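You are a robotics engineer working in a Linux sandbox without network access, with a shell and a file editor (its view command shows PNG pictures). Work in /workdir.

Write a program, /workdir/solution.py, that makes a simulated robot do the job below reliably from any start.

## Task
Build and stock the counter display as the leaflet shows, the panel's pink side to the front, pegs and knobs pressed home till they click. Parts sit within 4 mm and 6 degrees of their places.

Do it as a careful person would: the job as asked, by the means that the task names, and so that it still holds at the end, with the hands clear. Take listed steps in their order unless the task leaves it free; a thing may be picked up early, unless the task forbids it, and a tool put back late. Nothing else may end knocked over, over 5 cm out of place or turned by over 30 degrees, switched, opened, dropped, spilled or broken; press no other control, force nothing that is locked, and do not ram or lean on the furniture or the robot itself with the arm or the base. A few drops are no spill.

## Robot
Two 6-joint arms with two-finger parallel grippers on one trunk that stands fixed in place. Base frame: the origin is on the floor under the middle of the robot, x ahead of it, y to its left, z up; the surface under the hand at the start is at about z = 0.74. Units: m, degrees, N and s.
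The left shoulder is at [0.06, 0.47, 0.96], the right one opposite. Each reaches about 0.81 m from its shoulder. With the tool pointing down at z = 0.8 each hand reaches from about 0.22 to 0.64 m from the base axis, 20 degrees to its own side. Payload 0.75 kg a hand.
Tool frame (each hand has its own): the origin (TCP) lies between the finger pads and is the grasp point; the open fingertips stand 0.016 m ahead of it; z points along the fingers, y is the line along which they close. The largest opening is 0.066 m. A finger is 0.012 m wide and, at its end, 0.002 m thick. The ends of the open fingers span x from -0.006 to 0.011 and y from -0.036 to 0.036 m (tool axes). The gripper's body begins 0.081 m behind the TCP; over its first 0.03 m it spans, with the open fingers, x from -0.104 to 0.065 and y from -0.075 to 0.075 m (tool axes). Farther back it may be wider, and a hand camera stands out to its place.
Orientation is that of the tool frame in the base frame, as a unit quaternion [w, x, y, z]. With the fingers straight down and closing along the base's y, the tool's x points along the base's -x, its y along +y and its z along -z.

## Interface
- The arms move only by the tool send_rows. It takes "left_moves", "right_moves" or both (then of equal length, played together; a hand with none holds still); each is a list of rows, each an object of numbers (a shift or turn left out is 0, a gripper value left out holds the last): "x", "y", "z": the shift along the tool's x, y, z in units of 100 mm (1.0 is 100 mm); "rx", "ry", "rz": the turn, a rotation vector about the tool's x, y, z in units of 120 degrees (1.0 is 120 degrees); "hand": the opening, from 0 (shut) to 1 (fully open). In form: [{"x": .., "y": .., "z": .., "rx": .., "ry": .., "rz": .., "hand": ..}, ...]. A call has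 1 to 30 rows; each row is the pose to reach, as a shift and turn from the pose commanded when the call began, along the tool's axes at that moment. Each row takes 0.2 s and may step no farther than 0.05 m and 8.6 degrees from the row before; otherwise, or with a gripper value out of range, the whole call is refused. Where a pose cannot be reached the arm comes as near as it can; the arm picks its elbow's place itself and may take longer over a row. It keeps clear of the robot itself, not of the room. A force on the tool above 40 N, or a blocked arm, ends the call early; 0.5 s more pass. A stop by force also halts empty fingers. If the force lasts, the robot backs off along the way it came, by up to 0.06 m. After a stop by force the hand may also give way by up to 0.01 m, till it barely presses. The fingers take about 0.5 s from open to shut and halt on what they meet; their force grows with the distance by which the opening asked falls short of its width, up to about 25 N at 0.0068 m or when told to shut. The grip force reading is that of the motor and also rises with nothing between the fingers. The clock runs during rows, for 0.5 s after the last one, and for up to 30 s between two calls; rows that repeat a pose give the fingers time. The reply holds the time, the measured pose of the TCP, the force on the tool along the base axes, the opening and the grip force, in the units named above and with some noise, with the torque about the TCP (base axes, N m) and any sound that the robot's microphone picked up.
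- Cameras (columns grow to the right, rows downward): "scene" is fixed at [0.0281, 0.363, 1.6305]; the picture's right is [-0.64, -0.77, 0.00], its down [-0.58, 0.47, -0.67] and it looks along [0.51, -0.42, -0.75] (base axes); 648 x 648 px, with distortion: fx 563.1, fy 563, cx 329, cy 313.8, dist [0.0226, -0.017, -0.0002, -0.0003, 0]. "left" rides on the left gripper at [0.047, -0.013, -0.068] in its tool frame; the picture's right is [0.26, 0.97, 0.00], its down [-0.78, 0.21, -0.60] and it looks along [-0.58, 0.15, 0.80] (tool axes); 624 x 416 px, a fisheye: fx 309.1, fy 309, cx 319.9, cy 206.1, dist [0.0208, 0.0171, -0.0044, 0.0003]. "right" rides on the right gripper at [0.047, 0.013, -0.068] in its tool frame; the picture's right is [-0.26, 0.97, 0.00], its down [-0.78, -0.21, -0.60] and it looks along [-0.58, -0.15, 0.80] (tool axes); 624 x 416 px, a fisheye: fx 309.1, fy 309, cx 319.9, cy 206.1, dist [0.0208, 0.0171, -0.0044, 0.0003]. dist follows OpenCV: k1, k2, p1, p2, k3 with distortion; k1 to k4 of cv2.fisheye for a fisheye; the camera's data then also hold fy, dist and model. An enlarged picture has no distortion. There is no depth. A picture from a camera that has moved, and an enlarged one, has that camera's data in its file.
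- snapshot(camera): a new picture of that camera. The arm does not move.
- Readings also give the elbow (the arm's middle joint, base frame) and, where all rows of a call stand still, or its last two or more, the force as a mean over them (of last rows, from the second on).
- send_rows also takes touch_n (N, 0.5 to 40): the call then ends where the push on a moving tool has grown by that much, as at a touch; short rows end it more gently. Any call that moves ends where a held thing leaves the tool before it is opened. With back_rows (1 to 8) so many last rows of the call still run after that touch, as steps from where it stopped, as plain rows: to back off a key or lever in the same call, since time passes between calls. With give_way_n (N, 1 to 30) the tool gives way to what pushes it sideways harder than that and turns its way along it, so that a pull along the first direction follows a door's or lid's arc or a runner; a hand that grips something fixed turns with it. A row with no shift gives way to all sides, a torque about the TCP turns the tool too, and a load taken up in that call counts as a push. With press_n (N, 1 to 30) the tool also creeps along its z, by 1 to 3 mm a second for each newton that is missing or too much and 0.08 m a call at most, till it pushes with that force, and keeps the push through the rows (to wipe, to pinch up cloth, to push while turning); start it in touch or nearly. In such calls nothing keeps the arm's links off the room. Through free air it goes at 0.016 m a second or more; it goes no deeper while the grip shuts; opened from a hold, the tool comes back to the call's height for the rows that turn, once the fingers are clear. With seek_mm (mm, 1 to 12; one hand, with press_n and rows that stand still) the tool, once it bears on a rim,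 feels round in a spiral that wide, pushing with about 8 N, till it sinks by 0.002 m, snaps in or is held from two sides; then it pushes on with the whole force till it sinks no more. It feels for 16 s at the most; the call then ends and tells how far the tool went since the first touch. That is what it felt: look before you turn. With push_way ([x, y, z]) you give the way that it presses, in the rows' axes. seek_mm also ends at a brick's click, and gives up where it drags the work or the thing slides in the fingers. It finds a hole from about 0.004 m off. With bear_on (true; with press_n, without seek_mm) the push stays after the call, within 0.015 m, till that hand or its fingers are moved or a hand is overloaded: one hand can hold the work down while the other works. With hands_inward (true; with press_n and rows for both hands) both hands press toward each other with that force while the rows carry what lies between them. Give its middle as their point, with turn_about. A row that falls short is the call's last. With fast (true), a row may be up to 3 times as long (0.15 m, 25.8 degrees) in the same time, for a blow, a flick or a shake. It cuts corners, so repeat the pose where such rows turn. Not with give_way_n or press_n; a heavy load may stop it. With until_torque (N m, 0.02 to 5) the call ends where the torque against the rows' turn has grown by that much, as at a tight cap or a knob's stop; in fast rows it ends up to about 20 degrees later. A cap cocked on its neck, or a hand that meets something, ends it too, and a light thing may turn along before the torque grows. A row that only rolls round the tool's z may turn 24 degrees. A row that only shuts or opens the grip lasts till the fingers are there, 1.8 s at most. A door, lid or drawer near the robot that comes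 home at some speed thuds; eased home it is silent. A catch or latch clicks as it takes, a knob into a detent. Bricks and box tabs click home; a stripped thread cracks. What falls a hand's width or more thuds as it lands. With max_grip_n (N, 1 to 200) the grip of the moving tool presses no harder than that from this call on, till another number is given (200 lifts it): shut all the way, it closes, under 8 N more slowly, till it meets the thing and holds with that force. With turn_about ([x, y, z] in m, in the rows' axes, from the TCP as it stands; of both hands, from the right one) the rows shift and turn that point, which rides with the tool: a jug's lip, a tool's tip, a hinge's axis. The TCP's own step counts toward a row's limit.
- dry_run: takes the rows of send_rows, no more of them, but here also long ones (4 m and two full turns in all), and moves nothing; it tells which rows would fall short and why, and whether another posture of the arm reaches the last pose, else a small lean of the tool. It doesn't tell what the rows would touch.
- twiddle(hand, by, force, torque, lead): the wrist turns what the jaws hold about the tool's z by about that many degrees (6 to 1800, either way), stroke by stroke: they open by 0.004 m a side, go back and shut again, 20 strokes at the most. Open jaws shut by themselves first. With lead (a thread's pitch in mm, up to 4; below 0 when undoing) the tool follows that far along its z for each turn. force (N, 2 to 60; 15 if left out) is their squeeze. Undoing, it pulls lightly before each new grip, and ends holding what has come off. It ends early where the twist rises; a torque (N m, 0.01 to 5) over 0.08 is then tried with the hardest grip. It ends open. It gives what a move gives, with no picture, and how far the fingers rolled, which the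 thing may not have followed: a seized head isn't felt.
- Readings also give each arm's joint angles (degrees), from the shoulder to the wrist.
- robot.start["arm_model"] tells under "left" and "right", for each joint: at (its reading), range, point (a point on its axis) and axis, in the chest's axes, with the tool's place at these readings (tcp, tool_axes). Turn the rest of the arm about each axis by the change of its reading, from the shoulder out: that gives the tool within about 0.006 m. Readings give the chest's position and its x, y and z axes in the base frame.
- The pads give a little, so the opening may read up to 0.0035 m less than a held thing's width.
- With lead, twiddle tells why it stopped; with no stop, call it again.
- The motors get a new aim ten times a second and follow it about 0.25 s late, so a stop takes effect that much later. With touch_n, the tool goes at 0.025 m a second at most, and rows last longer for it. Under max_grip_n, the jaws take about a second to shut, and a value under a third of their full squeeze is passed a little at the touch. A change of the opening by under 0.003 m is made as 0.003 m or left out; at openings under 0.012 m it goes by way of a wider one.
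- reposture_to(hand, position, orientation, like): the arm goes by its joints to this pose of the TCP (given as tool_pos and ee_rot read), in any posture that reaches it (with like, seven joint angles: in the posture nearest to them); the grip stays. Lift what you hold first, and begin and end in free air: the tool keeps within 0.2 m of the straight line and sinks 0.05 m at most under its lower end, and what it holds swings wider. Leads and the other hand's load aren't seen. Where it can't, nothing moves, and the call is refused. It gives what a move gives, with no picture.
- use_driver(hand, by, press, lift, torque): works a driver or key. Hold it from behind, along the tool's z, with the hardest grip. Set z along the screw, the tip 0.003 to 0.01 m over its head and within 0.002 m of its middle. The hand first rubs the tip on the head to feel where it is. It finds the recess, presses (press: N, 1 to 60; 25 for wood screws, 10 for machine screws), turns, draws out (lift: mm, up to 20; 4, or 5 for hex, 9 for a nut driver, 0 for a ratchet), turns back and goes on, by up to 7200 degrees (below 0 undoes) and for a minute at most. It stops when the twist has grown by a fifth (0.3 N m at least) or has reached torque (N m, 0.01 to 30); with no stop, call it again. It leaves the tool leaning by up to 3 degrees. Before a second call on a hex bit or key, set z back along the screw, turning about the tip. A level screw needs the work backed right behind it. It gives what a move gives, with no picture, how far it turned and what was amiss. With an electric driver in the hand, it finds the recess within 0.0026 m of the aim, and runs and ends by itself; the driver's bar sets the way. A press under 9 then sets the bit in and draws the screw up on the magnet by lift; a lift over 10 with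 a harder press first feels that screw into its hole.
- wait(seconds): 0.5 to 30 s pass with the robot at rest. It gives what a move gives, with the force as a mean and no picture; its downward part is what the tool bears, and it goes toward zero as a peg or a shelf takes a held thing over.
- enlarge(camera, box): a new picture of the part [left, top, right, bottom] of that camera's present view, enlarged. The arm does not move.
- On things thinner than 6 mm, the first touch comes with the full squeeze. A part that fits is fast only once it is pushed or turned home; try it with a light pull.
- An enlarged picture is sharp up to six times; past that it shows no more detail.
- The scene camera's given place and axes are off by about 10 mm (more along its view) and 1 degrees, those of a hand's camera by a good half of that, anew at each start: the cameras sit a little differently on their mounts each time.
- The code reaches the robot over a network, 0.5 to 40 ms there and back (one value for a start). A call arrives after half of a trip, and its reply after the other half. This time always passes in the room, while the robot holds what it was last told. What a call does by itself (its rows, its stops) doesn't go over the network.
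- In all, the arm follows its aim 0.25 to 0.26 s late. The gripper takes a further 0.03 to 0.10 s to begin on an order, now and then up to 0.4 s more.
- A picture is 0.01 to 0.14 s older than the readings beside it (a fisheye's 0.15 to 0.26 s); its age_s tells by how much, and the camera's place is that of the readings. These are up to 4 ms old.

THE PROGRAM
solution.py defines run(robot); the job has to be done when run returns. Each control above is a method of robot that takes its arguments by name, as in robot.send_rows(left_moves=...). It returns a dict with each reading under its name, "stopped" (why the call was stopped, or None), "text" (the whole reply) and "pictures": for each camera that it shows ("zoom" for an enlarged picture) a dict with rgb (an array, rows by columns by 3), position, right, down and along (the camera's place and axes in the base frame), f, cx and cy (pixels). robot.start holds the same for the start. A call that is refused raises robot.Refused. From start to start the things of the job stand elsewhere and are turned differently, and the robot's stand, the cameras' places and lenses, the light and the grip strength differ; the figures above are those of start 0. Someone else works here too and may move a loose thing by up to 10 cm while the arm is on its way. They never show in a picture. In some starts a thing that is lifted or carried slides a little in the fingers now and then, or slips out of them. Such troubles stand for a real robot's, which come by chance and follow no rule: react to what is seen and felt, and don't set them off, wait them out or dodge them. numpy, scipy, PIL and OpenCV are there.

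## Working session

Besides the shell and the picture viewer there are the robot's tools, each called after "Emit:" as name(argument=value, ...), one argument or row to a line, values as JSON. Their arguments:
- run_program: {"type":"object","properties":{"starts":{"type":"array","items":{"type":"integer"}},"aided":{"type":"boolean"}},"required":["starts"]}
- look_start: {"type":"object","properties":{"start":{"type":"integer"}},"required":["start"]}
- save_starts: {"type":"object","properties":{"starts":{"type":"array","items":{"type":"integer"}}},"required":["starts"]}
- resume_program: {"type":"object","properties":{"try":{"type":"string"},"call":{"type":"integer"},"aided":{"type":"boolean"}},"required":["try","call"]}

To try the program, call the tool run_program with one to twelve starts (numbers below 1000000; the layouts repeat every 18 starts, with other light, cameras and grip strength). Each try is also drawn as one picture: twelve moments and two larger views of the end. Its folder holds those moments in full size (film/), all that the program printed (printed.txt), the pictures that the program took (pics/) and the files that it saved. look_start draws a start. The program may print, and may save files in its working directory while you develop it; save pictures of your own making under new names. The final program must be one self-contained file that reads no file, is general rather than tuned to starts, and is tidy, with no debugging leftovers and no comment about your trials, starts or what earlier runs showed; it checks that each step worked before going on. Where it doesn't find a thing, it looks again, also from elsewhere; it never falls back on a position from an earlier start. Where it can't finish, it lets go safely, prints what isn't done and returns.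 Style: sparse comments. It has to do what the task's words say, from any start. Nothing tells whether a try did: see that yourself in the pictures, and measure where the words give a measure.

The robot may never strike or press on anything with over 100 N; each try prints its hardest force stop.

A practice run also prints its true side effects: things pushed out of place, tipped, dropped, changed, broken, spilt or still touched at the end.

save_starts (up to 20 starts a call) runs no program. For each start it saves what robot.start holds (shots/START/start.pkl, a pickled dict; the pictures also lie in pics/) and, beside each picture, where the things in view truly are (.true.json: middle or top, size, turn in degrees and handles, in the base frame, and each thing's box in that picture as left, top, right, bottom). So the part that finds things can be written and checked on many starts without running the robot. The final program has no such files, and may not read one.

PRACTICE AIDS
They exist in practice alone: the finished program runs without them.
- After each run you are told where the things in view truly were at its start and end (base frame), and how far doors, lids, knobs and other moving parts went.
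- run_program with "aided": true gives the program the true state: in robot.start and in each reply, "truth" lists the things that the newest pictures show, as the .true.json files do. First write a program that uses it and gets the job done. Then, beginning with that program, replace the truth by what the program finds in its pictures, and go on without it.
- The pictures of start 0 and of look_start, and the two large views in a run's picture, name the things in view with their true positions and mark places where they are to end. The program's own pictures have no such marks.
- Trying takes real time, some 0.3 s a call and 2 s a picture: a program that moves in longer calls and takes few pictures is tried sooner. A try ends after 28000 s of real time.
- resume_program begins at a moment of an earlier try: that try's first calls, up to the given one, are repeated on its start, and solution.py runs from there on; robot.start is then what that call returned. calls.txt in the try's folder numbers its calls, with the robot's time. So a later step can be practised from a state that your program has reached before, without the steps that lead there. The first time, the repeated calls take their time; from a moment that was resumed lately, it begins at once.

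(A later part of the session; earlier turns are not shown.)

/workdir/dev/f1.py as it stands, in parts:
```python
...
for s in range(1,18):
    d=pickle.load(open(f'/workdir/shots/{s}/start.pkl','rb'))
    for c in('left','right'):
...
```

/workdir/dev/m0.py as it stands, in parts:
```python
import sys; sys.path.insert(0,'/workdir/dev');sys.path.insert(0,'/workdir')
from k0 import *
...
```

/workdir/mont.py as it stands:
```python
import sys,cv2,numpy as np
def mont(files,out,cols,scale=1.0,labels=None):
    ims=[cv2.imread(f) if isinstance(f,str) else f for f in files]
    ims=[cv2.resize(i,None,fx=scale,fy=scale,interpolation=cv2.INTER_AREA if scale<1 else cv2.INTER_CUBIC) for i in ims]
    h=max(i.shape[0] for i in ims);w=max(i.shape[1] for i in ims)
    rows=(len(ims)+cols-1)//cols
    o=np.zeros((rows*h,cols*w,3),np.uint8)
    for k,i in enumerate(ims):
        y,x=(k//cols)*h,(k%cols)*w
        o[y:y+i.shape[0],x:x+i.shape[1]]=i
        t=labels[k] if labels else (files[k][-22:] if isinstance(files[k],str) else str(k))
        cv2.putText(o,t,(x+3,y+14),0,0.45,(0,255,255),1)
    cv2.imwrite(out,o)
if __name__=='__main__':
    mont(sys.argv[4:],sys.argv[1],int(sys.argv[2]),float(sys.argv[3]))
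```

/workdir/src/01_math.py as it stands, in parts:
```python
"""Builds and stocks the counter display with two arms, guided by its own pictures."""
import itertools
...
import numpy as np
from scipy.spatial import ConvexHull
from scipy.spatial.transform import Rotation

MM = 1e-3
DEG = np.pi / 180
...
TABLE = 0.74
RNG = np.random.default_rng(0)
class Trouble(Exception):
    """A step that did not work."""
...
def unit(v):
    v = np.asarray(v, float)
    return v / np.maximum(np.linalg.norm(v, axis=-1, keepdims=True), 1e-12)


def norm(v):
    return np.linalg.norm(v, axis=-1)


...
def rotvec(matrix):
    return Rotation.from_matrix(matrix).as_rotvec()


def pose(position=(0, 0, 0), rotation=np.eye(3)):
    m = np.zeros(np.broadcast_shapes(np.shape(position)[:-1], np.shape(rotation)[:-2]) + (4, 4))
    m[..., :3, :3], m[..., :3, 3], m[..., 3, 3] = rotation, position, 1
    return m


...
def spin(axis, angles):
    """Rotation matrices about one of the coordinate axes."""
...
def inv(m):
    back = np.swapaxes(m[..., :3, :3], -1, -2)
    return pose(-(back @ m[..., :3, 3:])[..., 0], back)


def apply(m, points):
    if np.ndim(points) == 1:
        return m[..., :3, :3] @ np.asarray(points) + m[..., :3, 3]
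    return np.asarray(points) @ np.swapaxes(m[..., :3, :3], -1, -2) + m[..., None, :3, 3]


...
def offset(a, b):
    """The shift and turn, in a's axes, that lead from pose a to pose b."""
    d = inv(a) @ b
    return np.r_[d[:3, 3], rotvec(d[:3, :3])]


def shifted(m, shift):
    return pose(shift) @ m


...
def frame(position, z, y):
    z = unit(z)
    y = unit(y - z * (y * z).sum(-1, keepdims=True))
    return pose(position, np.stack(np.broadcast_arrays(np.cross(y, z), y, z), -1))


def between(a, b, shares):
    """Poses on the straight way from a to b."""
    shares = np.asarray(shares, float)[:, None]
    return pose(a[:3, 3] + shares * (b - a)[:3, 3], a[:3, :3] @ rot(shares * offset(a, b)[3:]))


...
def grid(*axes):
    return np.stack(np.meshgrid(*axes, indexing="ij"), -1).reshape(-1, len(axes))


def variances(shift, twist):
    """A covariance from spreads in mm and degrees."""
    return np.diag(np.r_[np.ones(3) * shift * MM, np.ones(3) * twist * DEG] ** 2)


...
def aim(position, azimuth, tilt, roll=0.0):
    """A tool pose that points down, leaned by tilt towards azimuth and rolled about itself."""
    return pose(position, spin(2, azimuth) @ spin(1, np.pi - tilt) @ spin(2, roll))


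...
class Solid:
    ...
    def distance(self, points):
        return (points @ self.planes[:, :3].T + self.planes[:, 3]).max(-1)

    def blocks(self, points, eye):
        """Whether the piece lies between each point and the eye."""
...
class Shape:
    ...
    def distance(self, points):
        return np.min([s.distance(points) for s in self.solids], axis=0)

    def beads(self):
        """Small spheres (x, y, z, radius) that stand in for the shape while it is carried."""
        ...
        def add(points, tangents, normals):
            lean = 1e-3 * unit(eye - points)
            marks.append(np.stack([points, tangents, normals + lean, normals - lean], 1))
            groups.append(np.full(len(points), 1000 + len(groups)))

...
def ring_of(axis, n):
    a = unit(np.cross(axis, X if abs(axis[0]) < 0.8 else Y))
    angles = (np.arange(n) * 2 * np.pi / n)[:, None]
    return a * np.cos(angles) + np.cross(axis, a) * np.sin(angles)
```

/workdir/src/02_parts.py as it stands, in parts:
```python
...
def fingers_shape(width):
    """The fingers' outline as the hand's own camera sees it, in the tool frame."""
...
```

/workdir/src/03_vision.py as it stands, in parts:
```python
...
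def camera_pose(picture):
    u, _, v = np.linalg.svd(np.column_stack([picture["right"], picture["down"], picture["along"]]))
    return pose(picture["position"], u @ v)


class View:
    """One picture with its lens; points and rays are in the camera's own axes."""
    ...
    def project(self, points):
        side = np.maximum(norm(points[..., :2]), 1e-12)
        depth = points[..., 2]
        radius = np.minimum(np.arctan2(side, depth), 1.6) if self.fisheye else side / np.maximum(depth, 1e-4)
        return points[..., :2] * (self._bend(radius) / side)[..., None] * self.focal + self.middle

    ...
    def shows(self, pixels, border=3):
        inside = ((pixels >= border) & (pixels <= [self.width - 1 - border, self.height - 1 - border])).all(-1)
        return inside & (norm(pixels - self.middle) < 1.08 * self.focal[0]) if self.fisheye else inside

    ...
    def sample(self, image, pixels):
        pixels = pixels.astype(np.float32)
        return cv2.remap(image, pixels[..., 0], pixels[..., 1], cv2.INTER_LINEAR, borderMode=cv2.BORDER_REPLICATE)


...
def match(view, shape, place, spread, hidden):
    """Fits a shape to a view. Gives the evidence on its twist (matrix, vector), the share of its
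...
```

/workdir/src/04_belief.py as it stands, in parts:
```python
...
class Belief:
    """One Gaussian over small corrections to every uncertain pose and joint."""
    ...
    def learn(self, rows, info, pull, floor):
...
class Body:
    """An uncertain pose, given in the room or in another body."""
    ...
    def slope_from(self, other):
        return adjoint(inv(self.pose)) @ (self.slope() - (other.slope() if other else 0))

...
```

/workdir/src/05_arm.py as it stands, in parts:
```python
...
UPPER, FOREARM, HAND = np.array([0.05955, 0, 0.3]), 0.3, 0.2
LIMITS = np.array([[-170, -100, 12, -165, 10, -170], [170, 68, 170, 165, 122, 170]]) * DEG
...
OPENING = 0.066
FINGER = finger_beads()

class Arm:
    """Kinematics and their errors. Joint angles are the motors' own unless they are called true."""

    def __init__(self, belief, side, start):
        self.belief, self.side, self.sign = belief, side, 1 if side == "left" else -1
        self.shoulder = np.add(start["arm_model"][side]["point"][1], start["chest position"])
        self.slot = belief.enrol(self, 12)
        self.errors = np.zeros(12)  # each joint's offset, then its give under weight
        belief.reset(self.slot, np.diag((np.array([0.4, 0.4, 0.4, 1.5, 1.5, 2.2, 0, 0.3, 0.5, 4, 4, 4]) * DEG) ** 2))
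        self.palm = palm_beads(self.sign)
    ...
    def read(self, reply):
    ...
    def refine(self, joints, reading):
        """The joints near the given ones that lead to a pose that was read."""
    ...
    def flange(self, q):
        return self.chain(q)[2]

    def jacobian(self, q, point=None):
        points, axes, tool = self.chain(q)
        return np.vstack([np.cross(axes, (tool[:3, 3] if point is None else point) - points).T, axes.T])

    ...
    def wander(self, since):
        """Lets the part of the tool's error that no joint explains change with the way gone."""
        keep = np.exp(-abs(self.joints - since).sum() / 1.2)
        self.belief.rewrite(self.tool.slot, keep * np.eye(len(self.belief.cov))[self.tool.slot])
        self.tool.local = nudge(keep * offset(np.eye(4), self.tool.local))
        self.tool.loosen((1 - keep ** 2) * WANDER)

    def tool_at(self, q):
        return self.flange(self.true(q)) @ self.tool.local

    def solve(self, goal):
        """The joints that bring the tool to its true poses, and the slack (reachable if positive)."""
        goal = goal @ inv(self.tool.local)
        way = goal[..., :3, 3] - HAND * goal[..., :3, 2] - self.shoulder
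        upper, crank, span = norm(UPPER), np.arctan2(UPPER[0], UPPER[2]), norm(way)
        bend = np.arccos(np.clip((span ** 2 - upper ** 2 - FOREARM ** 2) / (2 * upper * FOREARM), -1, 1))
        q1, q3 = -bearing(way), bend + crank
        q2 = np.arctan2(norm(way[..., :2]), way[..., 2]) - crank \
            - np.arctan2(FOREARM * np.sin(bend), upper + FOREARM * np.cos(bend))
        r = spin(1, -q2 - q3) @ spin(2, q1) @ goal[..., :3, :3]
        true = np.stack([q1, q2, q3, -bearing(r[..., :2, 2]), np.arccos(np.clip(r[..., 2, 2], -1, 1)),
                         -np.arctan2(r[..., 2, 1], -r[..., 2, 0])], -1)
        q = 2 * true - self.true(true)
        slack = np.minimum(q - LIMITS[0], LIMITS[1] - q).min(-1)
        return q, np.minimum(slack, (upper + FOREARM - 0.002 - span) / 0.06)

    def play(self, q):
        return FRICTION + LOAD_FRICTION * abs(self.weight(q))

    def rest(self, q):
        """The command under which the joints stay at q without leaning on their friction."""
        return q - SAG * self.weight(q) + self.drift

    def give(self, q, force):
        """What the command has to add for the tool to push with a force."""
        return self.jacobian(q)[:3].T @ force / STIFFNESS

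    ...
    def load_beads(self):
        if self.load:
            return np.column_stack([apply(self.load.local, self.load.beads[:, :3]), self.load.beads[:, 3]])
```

```bash
cd /workdir; python3 - <<'E'
s=open('src/05_arm.py').read()
s=s.replace('''        slack = np.minimum(q - LIMITS[0], LIMITS[1] - q).min(-1)
        return q, np.minimum(slack, (upper + FOREARM - 0.002 - span) / 0.06)
''','''        return q, np.minimum(leeway(q), (upper + FOREARM - 0.002 - span) / 0.06)
''')
s=s.replace('''class Arm:
''','''def leeway(q):
    """How far joints are from their limits, and from folding the gripper against the forearm."""
    folded = np.maximum(103 * DEG - q[..., 4], 100 * DEG - abs(q[..., 5]))
    return np.minimum(np.minimum(q - LIMITS[0], LIMITS[1] - q).min(-1), folded)


class Arm:
''')
open('src/05_arm.py','w').write(s)
s=open('src/01_math.py').read()
s=s.replace('''from scipy.spatial import ConvexHull
''','''from scipy.sparse.csgraph import dijkstra
from scipy.spatial import ConvexHull
from scipy.spatial.distance import cdist
''')
open('src/01_math.py','w').write(s)
E
cat > src/06_motion.py <<'E'

# ---------------------------------------------------------------- moving

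EFFORT = np.array([0.55, 0.5, 0.4, 0.2, 0.22, 0.14])  # metres of way that a radian of each joint counts for
MARGIN = 0.022
PLATFORM_X, PLATFORM_Z = 0.185, 0.84


def eased(length):
    """Shares of a way that is `length` full steps long, slow at both ends."""
    steps = np.r_[0.5, np.ones(max(0, int(np.ceil(length - 1.45)))), 0.6, 0.27, 0.1]
    return np.cumsum(steps) / steps.sum()


def strides(poses, step, turn_step):
    """The length of each move between poses, in steps of the given sizes."""
    turns = norm(rotvec(np.swapaxes(poses[:-1, :3, :3], 1, 2) @ poses[1:, :3, :3]))
    return np.maximum(norm(np.diff(poses[:, :3, 3], axis=0)) / step, turns / turn_step)


class Mover:
    """Drives the arms and keeps them off what is known of the room."""

    def __init__(self, robot):
        self.robot = robot
        self.belief = Belief()
        self.left, self.right = self.arms = [Arm(self.belief, side, robot.start) for side in ("left", "right")]
        self.things, self.fixtures = [], []
        self.heard = ""

    def other(self, arm):
        return self.right if arm is self.left else self.left

    # ------------------------------------------------------------ clearance

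    def obstacles(self, skip=()):
        return [(body.shape, body.pose) for body in self.things if body.known and body not in skip] + self.fixtures

    def gaps(self, centres, radii, skip=(), arm=None, most=0.05):
        """For each set of spheres, its smallest gap to the room and to the given arm."""
        points = centres.reshape(-1, 3)
        sizes = np.broadcast_to(radii, centres.shape[:-1]).ravel()
        x, y, z = points.T
        gap = np.minimum(np.minimum(z - TABLE, np.maximum(x - PLATFORM_X, z - PLATFORM_Z)) - sizes, most)

        def within(low, high):
            near = np.flatnonzero((z < high[2] + sizes + most) & (z > low[2] - sizes - most))
            reach = (sizes[near] + most)[:, None]
            return near[((points[near] > low - reach) & (points[near] < high + reach)).all(1)]

        for shape, place in self.obstacles(skip):
            corners = apply(place, np.vstack([solid.corners for solid in shape.solids]))
            near = within(corners.min(0), corners.max(0))
            if len(near):
                gap[near] = np.minimum(gap[near], shape.distance(apply(inv(place), points[near])) - sizes[near])
        if arm:
            theirs, their_radii = arm.beads(arm.joints)
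            for part in np.array_split(np.arange(len(theirs)), [5, 13]):
                reach = their_radii[part, None]
                near = within((theirs[part] - reach).min(0), (theirs[part] + reach).max(0))
                if len(near):
                    apart = (cdist(points[near], theirs[part]) - their_radii[part]).min(1)
                    gap[near] = np.minimum(gap[near], apart - sizes[near] - 0.008)
        return gap.reshape(centres.shape[:-1]).min(-1)

    def clearance(self, arm, q, width=None, load=None, skip=(), alone=False):
        centres, radii = arm.beads(q, width, load)
        return self.gaps(centres, radii, [*skip, arm.load], None if alone else self.other(arm))

    def route(self, arm, goal, skip=()):
        """Corner points of a free way in joint space."""
        ends = np.array([arm.joints, goal])
        load = arm.load_beads()
        room = self.clearance(arm, ends, None, load, skip)
        tools = arm.tool_at(ends)

        def free(a, b):
            q = np.linspace(a, b, int(norm((b - a) * EFFORT) / 0.012) + 2)
            gone = cdist(arm.tool_at(q)[:, :3, 3], tools[:, :3, 3])
            needed = np.minimum((room - 0.002 + 0.25 * gone).min(1), MARGIN)
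            return (leeway(q) > min(0, leeway(ends).min() - 0.01)).all() and \
                (self.clearance(arm, q, None, load, skip) >= needed).all()

        if free(*ends):
            return [goal]
        for count in (50, 200, 500):
            moved = [shifted(tool, up * Z - back * tool[:3, 2] + inward * unit((arm.shoulder - tool[:3, 3]) * [1, 1, 0]))
                     for tool in tools for up, back, inward in grid((0, 0.03, 0.08, 0.16), (0, 0.05), (0, 0.08))[1:]]
            q, slack = arm.solve(np.array(moved))
            drawn = ends[0] + RNG.uniform(-0.1, 1.1, (8 * count, 6)) * (ends[1] - ends[0])
            drawn += RNG.normal(size=drawn.shape) * [0.25, 0.35, 0.35, 0.3, 0.35, 0.4] - [0, 0.2, 0, 0, 0, 0]
            drawn = np.vstack([q[slack > 0], drawn[leeway(drawn) > 0][:3 * count]])
            nodes = np.vstack([ends, drawn[self.clearance(arm, drawn, None, load, skip) > MARGIN][:count + 30]])
            costs = cdist(nodes * EFFORT, nodes * EFFORT) + 0.04
            costs[0, 1] = costs[1, 0] = np.inf
            tried = set()
            while len(tried) < count:
                lengths, before = dijkstra(costs, indices=0, return_predecessors=True)
                if np.isinf(lengths[1]):
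                    break
                way = [1]
                while way[0]:
                    way.insert(0, before[way[0]])
                for a, b in zip(way, way[1:]):
                    if (a, b) not in tried:
                        tried.add((a, b))
                        if not free(nodes[a], nodes[b]):
                            costs[a, b] = costs[b, a] = np.inf
                            break
                else:
                    return list(nodes[way[1:]])
        raise Trouble(f"no free way for the {arm.side} arm")

    # ------------------------------------------------------------ commands

    def take(self, reply):
        for arm in self.arms:
            before = arm.joints
            arm.read(reply)
            arm.wander(before)
        self.heard += reply["text"]

    def send(self, arm, commands, hand=None, **options):
        """Plays joint commands as rows. Returns whether they all ran."""
        poses = [arm.command]
        for goal in arm.flange(np.array(commands)):
            n = int(strides(np.array([poses[-1], goal]), 0.049, 8.4 * DEG)[0]) + 1
            poses += list(between(poses[-1], goal, np.arange(1, n + 1) / n))
        while len(poses) > 1:
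            twists = np.array([offset(poses[0], goal) for goal in poses[1:31]])
            twists = twists[:np.argmax(np.r_[norm(twists[:, 3:]) > 160 * DEG, True])]
            rows = [dict(zip(("x", "y", "z", "rx", "ry", "rz"), map(float, np.r_[t[:3] * 10, t[3:] / (120 * DEG)])))
                    for t in twists]
            if hand is not None:
                rows[0]["hand"] = float(np.clip(hand / OPENING, 0, 1))
            reply = self.robot.send_rows(**{arm.side + "_moves": rows}, **options)
            self.take(reply)
            poses = poses[len(rows):]
            arm.command = poses[0]
            if reply["stopped"] or "stopped in row" in reply["text"]:
                arm.command, arm.in_step = arm.flange(arm.rest(arm.joints)), False
                return False
        return True

    def follow(self, arm, path, force=None, hold=1):
        """Leads the joints along a path, ahead of their sag and friction."""
        path = np.array(path)
        start, way = arm.joints, np.zeros(6)
        commands = []
        for before, q in zip([start, *path], path):
            way = np.where(abs(q - before) > 2e-5, np.sign(q - before), way)
            commands.append(arm.rest(q) + way * arm.play(q) + (0 if force is None else arm.give(q, force)))
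        done = self.send(arm, commands + commands[-1:] * hold)
        if done and force is None:
            moved = abs(path[-1] - path[max(-len(path), -5)]) > 0.8 * DEG
            arm.drift = arm.drift + 0.4 * moved * np.clip(path[-1] - arm.joints, -0.6 * DEG, 0.6 * DEG)
        return done

    def resume(self, arm):
        """Makes the commanded pose known again."""
        goal = arm.flange(arm.rest(arm.joints) - arm.drift)
        x, y, z, w = Rotation.from_matrix(goal[:3, :3]).as_quat()
        try:
            self.take(self.robot.reposture_to(hand=arm.side, position=goal[:3, 3].tolist(), orientation=[w, x, y, z],
                                              like=np.insert(arm.joints / DEG, 2, 0).tolist()))
        except self.robot.Refused:
            return
        arm.command, arm.drift, arm.in_step = goal, np.zeros(6), True

    def travel(self, arm, goal, skip=(), pace=1.0):
        """Goes round the obstacles to a pose or to joint angles."""
        if not arm.in_step:
            self.resume(arm)
        if np.ndim(goal) == 2:
            goal, slack = arm.solve(goal)
            if slack < -0.03:
                raise Trouble(f"out of the {arm.side} arm's reach")
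        path = [arm.joints]
        for corner in self.route(arm, goal, skip):
            poses = arm.flange(np.linspace(path[-1], corner, 20))
            length = max(19 * strides(poses, 0.043, 7.5 * DEG).max(), abs(corner - path[-1]).max() / (9 * DEG))
            path += list(path[-1] + eased(length / pace)[:, None] * (corner - path[-1]))
        if not self.follow(arm, path[1:]):
            raise Trouble(f"the {arm.side} arm was stopped on its way")

    def line(self, arm, goal, step=0.012, force=None, hold=1):
        """Moves the tool straight to a true pose, with a force behind it if one is given."""
        start = arm.tool.pose
        length = strides(np.array([start, goal]), step, min(step / 0.18, 7 * DEG))[0]
        path, slack = arm.solve(between(start, goal, eased(length)))
        if slack[-1] < -0.12:
            raise Trouble(f"out of the {arm.side} arm's reach")
        return self.follow(arm, path, force, hold)

    def settle(self, arm, goal, point=(0, 0, 0), tolerance=0.6 * MM, lean=0.7 * DEG, tries=8, loose=None):
        """Corrects the tool till a point of it is where `goal` has it; along `loose` it matters less."""
        stretch = np.eye(3) - (0 if loose is None else 0.7 * np.outer(loose, loose))
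        for _ in range(tries):
            q, now = arm.joints, arm.tool.pose
            miss, tilt = stretch @ (apply(goal, point) - apply(now, point)), rotvec(goal[:3, :3] @ now[:3, :3].T)
            if norm(miss) < tolerance and norm(tilt) < lean:
                return True
            slope = arm.jacobian(q, apply(now, point))
            weight = 0.6 * tolerance / lean
            rows = np.vstack([stretch @ slope[:3], weight * slope[3:]])
            wish = np.r_[miss, weight * tilt * (norm(tilt) > 0.6 * lean)]
            step = np.linalg.solve(rows.T @ rows + np.diag([1e-5, 1e-3, 1e-5, 2e-3, 2e-3, 1e-4]), rows.T @ wish)
            step *= abs(step) * norm(rows.T) > 0.25 * tolerance
            held = arm.refine(q, arm.command) - arm.rest(q)
            edge = np.sign(step) * arm.play(q)
            held = np.where((edge - held) * step > 0, held + 0.85 * (edge - held), held)
            if not self.send(arm, [arm.rest(q) + held + step] * 2):
                break
        return False

    def grip(self, arm, width, force=None):
        options = {} if force is None else {"max_grip_n": force}
        self.send(arm, [arm.refine(arm.joints, arm.command)], width, **options)

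    def relax(self, arm):
        """Takes the push off the tool."""
        self.send(arm, [arm.rest(arm.joints)] * 2)

    def park(self, arm):
        self.travel(arm, aim((0.27, 0.45 * arm.sign, 1.07), 0, 5 * DEG))
E
cat > src/07_looking.py <<'E'

# ---------------------------------------------------------------- looking

FLOOR = variances(0.12, 0.08)
CELL = 0.004
MAP_X, MAP_Y = np.arange(0.16, 0.86, CELL), np.arange(-0.62, 0.56, CELL)


class Shot:
    """A view, with its camera and the arms as they stood."""

    def __init__(self, view, camera, arms):
        self.view, self.camera = view, camera
        self.stance = [(arm.joints, arm.width) for arm in arms]


def shadowed(points, eyes, centres, radii):
    """Whether any of the spheres lies between each point and its eye."""
    eyes = np.broadcast_to(eyes, points.shape)
    way, length = unit(points - eyes), norm(points - eyes)[:, None]
    along = np.clip(way @ centres.T - (way * eyes).sum(1)[:, None], 0, length)
    reach = (way @ centres.T - (way * eyes).sum(1)[:, None])
    return (cdist(eyes, centres, "sqeuclidean") - 2 * along * reach + along ** 2 < radii ** 2).any(1)


class Watcher(Mover):
    """Takes pictures and lets the belief learn from them."""

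    def __init__(self, robot):
        super().__init__(robot)
        pictures = robot.start["pictures"]
        self.scene = Body(self.belief, "scene")
        self.scene.put(camera_pose(pictures["scene"]), variances(np.array([8, 8, 16]), 0.8))
        self.lenses = {name: View(picture) for name, picture in pictures.items()}
        self.gains = {name: 1.0 for name in pictures}

    def owner(self, camera):
        return next((arm for arm in self.arms if arm.camera is camera), None)

    def picture(self, camera, target=None, radius=None):
        """A new picture, enlarged round a point of the room if one is given."""
        lens, zoom = self.lenses[camera.name], None
        if target is not None:
            seen = apply(inv(camera.pose), target)
            half = max(lens.width / 12, lens.focal[0] * radius / norm(seen))
            if half < 0.42 * lens.height:
                middle = np.clip(lens.project(seen), half, [lens.width - half, lens.height - half])
                zoom = [int(v) for v in (*(middle - half), *(middle + half))]
        reply = self.robot.enlarge(camera=camera.name, box=zoom) if zoom else self.robot.snapshot(camera=camera.name)
        picture = next(iter(reply["pictures"].values()))
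        arm = self.owner(camera)
        if arm:
            arm.joints = arm.refine(arm.joints, camera_pose(picture) @ inv(arm.mount))
        return picture

    def shoot(self, camera, target=None, radius=None):
        return Shot(View(self.picture(camera, target, radius), self.gains[camera.name]), camera, self.arms)

    def balance(self, camera, pictures):
        """Sets a camera's colour gains so that the table has its usual colour."""
        colours = []
        for picture in pictures:
            view = View(picture)
            pixels = view.project(apply(inv(camera_pose(picture)), grid(MAP_X[20:130:2], MAP_Y[40:250:2], [TABLE])))
            column, row = pixels[view.shows(pixels)].astype(int).T
            seen = view.rgb[row, column]
            colours.append(seen[(seen[:, 1] > 1.04 * seen[:, 0]) & (seen[:, 1] > 0.27) & (seen[:, 1] < 0.93)])
        colours = np.concatenate(colours)
        if len(colours) > 50:
            tint = TABLE_COLOUR / np.median(colours / colours[:, 1:2], 0)
            self.gains[camera.name] = tint * 0.55 / np.median(colours[:, 1])

    def recall(self, stance):
        for arm, (joints, width) in zip(self.arms, stance):
            before, arm.joints, arm.width = arm.joints, joints, width
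            arm.wander(before)

    def blinds(self, camera):
        """The robot's spheres that can stand before a camera."""
        spheres = []
        for arm in self.arms:
            centres, radii = arm.beads(arm.joints)
            part = slice(13, 13 + 2 * len(FINGER)) if arm.camera is camera else slice(None)
            spheres.append(np.column_stack([centres, radii + 0.0008])[part])
        return np.vstack(spheres)

    def covered(self, points, eyes, spheres, skip=()):
        hidden = shadowed(points, eyes, spheres[:, :3], spheres[:, 3]) | (points[:, 2] < TABLE - 0.002)
        for shape, place in self.obstacles(skip):
            back = inv(place)
            for solid in shape.solids:
                hidden |= solid.blocks(apply(back, points), apply(back, eyes))
        return hidden

    def study(self, shot, body, least=0.5):
        """Fits a body to a shot; learns from it if the picture bears out enough of the body's edges.
        Returns that share and the number of those edge points, or None if the body is out of sight."""
        camera = shot.camera.pose
        rows, spheres = body.slope_from(shot.camera), self.blinds(shot.camera)
        found = match(shot.view, body.shape, inv(camera) @ body.pose, rows @ self.belief.cov @ rows.T + FLOOR,
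                      lambda points: self.covered(apply(camera, points), camera[:3, 3], spheres, [body]))
        if found is None:
            return None
        if found[2] >= least:
            self.belief.learn(rows, found[0], found[1], FLOOR)
        return found[2], found[3]

    def look(self, camera, bodies, target=None, radius=None):
        shot = self.shoot(camera, target, radius)
        return [self.study(shot, body) for body in bodies if body.known]

    def calibrate(self, arm, shot):
        """Finds where a hand's camera sits, from its view of the fingers."""
        arm.tool.shape = fingers_shape(arm.width)
        rows = arm.tool.slope_from(arm.camera)
        found = match(shot.view, arm.tool.shape, inv(arm.camera.local), rows @ self.belief.cov @ rows.T + FLOOR,
                      lambda points: np.zeros(len(points), bool))
        if found and found[2] > 0.75:
            self.belief.learn(rows, found[0], found[1], FLOOR / 4)
            return True
        return False

    def vantage(self, arm, points, rate, near=0.13, far=0.28, skip=()):
        """Joints from which an arm's camera sees the points; rate scores the directions towards it."""
        points = np.reshape(points, (-1, 3))
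        count = 6000
        ways, reach = unit(RNG.normal(size=(count, 3)) + 0.4 * Z), RNG.uniform(near, far, count)
        eyes = points.mean(0) + ways * reach[:, None]
        gaze = frame(arm.camera.local[:3, 3], (-0.36, 0.12 * arm.sign, 0.92), Y)
        q, slack = arm.solve(frame(eyes, -ways, RNG.normal(size=(count, 3))) @ inv(gaze))
        score = rate(ways) - 2.0 * reach - 0.5 * norm((q - arm.joints) * EFFORT)
        order = np.argsort(-score)
        order = order[(slack[order] > 0.08) & np.isfinite(score[order])][:400]
        other = self.other(arm)
        spheres = np.column_stack(other.beads(other.joints))
        ends = (points + 0.004 * ways[order, None]).reshape(-1, 3)
        hidden = self.covered(ends, np.repeat(eyes[order], len(points), 0), spheres, skip).reshape(-1, len(points)).mean(1)
        room = self.clearance(arm, q[order], None, arm.load_beads())
        score = np.where(room > MARGIN, score[order] - 3 * hidden, -np.inf)
        if not len(order) or np.isinf(score.max()):
            raise Trouble(f"the {arm.side} hand finds no place to look from")
        return q[order[score.argmax()]]

    # ------------------------------------------------------------ searching

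    def chart(self, shots, colour, height):
        """How well all the shots agree that each place of a level plane has a colour."""
        points = grid(MAP_X, MAP_Y, [height])
        total, count = np.zeros(len(points)), np.zeros(len(points))
        for shot in shots:
            view = shot.view
            pixels = view.project(apply(inv(shot.place), points))
            weight = view.shows(pixels) * view.sample(shot.clear, pixels.reshape(len(MAP_X), -1, 2)).ravel()
            like = view.sample(view.like(colour), pixels.reshape(len(MAP_X), -1, 2)).ravel()
            total += weight * np.log(0.1 + 0.9 * like)
            count += weight
        agreed = (np.exp(total / np.maximum(count, 1e-6)) - 0.1) / 0.9
        return (agreed * np.clip(count - 0.5, 0, 1)).reshape(len(MAP_X), -1).astype(np.float32)

    def frame_shots(self, shots):
        """Notes for each shot where its camera was, and where the robot did not hide the room."""
        now = Shot(None, None, self.arms).stance
        for shot in shots:
            self.recall(shot.stance)
            shot.place, shot.clear = shot.camera.pose, np.ones(shot.view.rgb.shape[:2], np.float32)
            spheres = self.blinds(shot.camera)
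            centres = apply(inv(shot.place), spheres[:, :3])
            rims = centres[:, None] + (1.15 * spheres[:, 3] + 0.002)[:, None, None] * \
                np.array([ring_of(unit(centre), 10) for centre in centres])
            for rim in shot.view.project(rims[(rims[..., 2] > 0.002).all(1)]):
                cv2.fillConvexPoly(shot.clear, np.clip(rim, -9999, 9999).astype(np.int32), 0)
        self.recall(now)


def spots(chart, length, width=None, rim=12.0, most=6):
    """The best places (score, x, y, yaw) on a chart for a rectangle, or for a disc if it has no width."""
    steps = np.arange(-int((length / 2 + 2 * rim) * MM / CELL), int((length / 2 + 2 * rim) * MM / CELL) + 1)
    points = grid(steps, steps) * CELL / MM
    yaws = np.arange(0, 180, min(15.0, 900 / length)) * DEG if width else np.zeros(1)
    scores = []
    for yaw in yaws:
        outside = (abs(points @ spin(2, yaw)[:2, :2]) - [length / 2, width / 2]).max(1) if width else norm(points) - length / 2
        inner, outer = np.clip(0.5 - outside / 4, 0, 1), (outside > rim / 2) & (outside < 1.5 * rim)
        kernel = (inner / inner.sum() - outer / outer.sum()).reshape(len(steps), -1).astype(np.float32)
        scores.append(cv2.filter2D(chart, -1, kernel, borderType=cv2.BORDER_CONSTANT))
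    best, turned = np.max(scores, 0), yaws[np.argmax(scores, 0)]
    found = []
    for _ in range(most):
        i, j = np.unravel_index(best.argmax(), best.shape)
        found.append((best[i, j], MAP_X[i], MAP_Y[j], turned[i, j]))
        cv2.circle(best, (int(j), int(i)), int(max(20, 0.6 * (width or length)) * MM / CELL), -1, -1)
    return found
E
python3 - <<'E'
s=open('/workdir/src/07_looking.py').read()
s=s.replace('''    along = np.clip(way @ centres.T - (way * eyes).sum(1)[:, None], 0, length)
    reach = (way @ centres.T - (way * eyes).sum(1)[:, None])
''','''    reach = way @ centres.T - (way * eyes).sum(1)[:, None]
    along = np.clip(reach, 0, length)
''')
open('/workdir/src/07_looking.py','w').write(s)
E
cat > solution.py <<'E'
import sys; sys.path.insert(0,'/workdir/dev')
from lib import *
SURVEY = ((0.32, 0.30, 1.12, 0, 0, 0), (0.43, 0.28, 1.10, -10, 18, -35), (0.42, 0.10, 1.10, -25, 22, 50),
          (0.36, 0.02, 1.09, -75, 30, 5), (0.33, 0.05, 1.12, -50, 5, -50), (0.30, 0.12, 1.06, 10, 40, 10))
def run(robot):
    t0=time.time();w=Watcher(robot);out=[]
    for arm in w.arms: w.park(arm)
    def keep(cam): out.append((cam.name,w.picture(cam),Shot(None,None,w.arms).stance))
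    keep(w.scene)
    for arm in w.arms:
        for x,y,z,az,tilt,roll in SURVEY:
            G=aim((x,y*arm.sign,z),az*DEG*arm.sign,tilt*DEG,roll*DEG*arm.sign);w.travel(arm,G);keep(arm.camera)
            e=offset(G,arm.tool.pose);print(arm.side,round(norm(e[:3])*1e3,1),round(norm(e[3:])/DEG,1),end=' | ')
        w.park(arm)
    k=min(range(18),key=lambda s:norm(np.subtract(pickle.load(open(f'/workdir/shots/{s}/start.pkl','rb'))['pictures']['scene']['position'],robot.start['pictures']['scene']['position'])))
    pickle.dump((robot.start,out),open(f'/workdir/data/sv_{k}.pkl','wb'));print(k,time.time()-t0)
E
```

```text
(no output)
```

Emit:
run_program(
  starts=[0],
)

```text
start 0: the program crashed; ended at 56 s after 36 calls; force stops 0; side effects: none; picture: runs/014_start0/film.png
truly, at the start (base frame, m): display base middle [0.605, -0.134, 0.757], turned -91.0 degrees; grooved post middle [0.555, 0.28, 0.854], turned -180.0 degrees; grooved post middle [0.555, 0.21, 0.854], turned -180.0 degrees; pink peg panel middle [0.746, 0.2, 0.81], turned -90.0 degrees; header sign middle [0.695, 0.2, 0.769], turned -90.0 degrees; red hair tie card middle [0.625, -0.442, 0.784], turned -90.0 degrees; yellow hair tie card middle [0.565, -0.358, 0.784], turned -90.0 degrees; blue hair tie card middle [0.625, -0.358, 0.784], turned -90.0 degrees; purple hair tie card middle [0.565, -0.442, 0.784], turned -90.0 degrees; black elastics tub middle [0.466, 0.053, 0.761], turned 86.0 degrees; orange elastics tub middle [0.322, -0.303, 0.761], turned 94.0 degrees; green elastics tub middle [0.43, -0.168, 0.761], turned 79.0 degrees; pink post knob middle [0.505, 0.294, 0.752], turned -87.0 degrees; pink post knob middle [0.532, 0.142, 0.754], turned 82.0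 degrees; display peg middle [0.466, -0.331, 0.761], turned -90.0 degrees; display peg middle [0.466, -0.377, 0.761], turned -90.0 degrees
truly, at the end (base frame, m): display base middle [0.605, -0.134, 0.757], turned -91.0 degrees; grooved post middle [0.555, 0.28, 0.854], turned -180.0 degrees; grooved post middle [0.555, 0.21, 0.854], turned -180.0 degrees; pink peg panel middle [0.746, 0.2, 0.81], turned -90.0 degrees; header sign middle [0.695, 0.2, 0.769], turned -90.0 degrees; red hair tie card middle [0.625, -0.442, 0.784], turned -90.0 degrees; yellow hair tie card middle [0.565, -0.358, 0.784], turned -90.0 degrees; blue hair tie card middle [0.625, -0.358, 0.784], turned -90.0 degrees; purple hair tie card middle [0.565, -0.442, 0.784], turned -90.0 degrees; black elastics tub middle [0.466, 0.053, 0.761], turned 86.0 degrees; orange elastics tub middle [0.322, -0.303, 0.761], turned 94.0 degrees; green elastics tub middle [0.43, -0.168, 0.761], turned 79.0 degrees; pink post knob middle [0.505, 0.293, 0.752], turned -87.0 degrees; pink post knob middle [0.532, 0.142, 0.754], turned 82.0 degrees; display peg middle [0.466, -0.331, 0.761], turned -90.0 degrees; display peg middle [0.466, -0.377, 0.761], turned -90.0 degrees
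left 2.1 0.3 | left 1.2 0.4 | left 2.1 0.1 | left 1.9 0.2 | left 3.7 0.8 | left 1.7 0.2 | right 23.5 0.3 | right 20.7 0.1 | right 662.3 145.7 | right 682.0 61.6 | right 512.4 116.9 | Traceback (most recent call last):
  File "<frozen runpy>", line 203, in _run_module_as_main
  File "<frozen runpy>", line 88, in _run_code
  File "solution.py", line 12, in run
    G=aim((x,y*arm.sign,z),az*DEG*arm.sign,tilt*DEG,roll*DEG*arm.sign);w.travel(arm,G);keep(arm.camera)
                                                                       ~~~~~~~~^^^^^^^
  File "/workdir/src/06_motion.py", line 179, in travel
    for corner in self.route(arm, goal, skip):
                  ~~~~~~~~~~^^^^^^^^^^^^^^^^^
  File "/workdir/src/06_motion.py", line 112, in route
    raise Trouble(f"no free way for the {arm.side} arm")
lib.Trouble: no free way for the right arm
```

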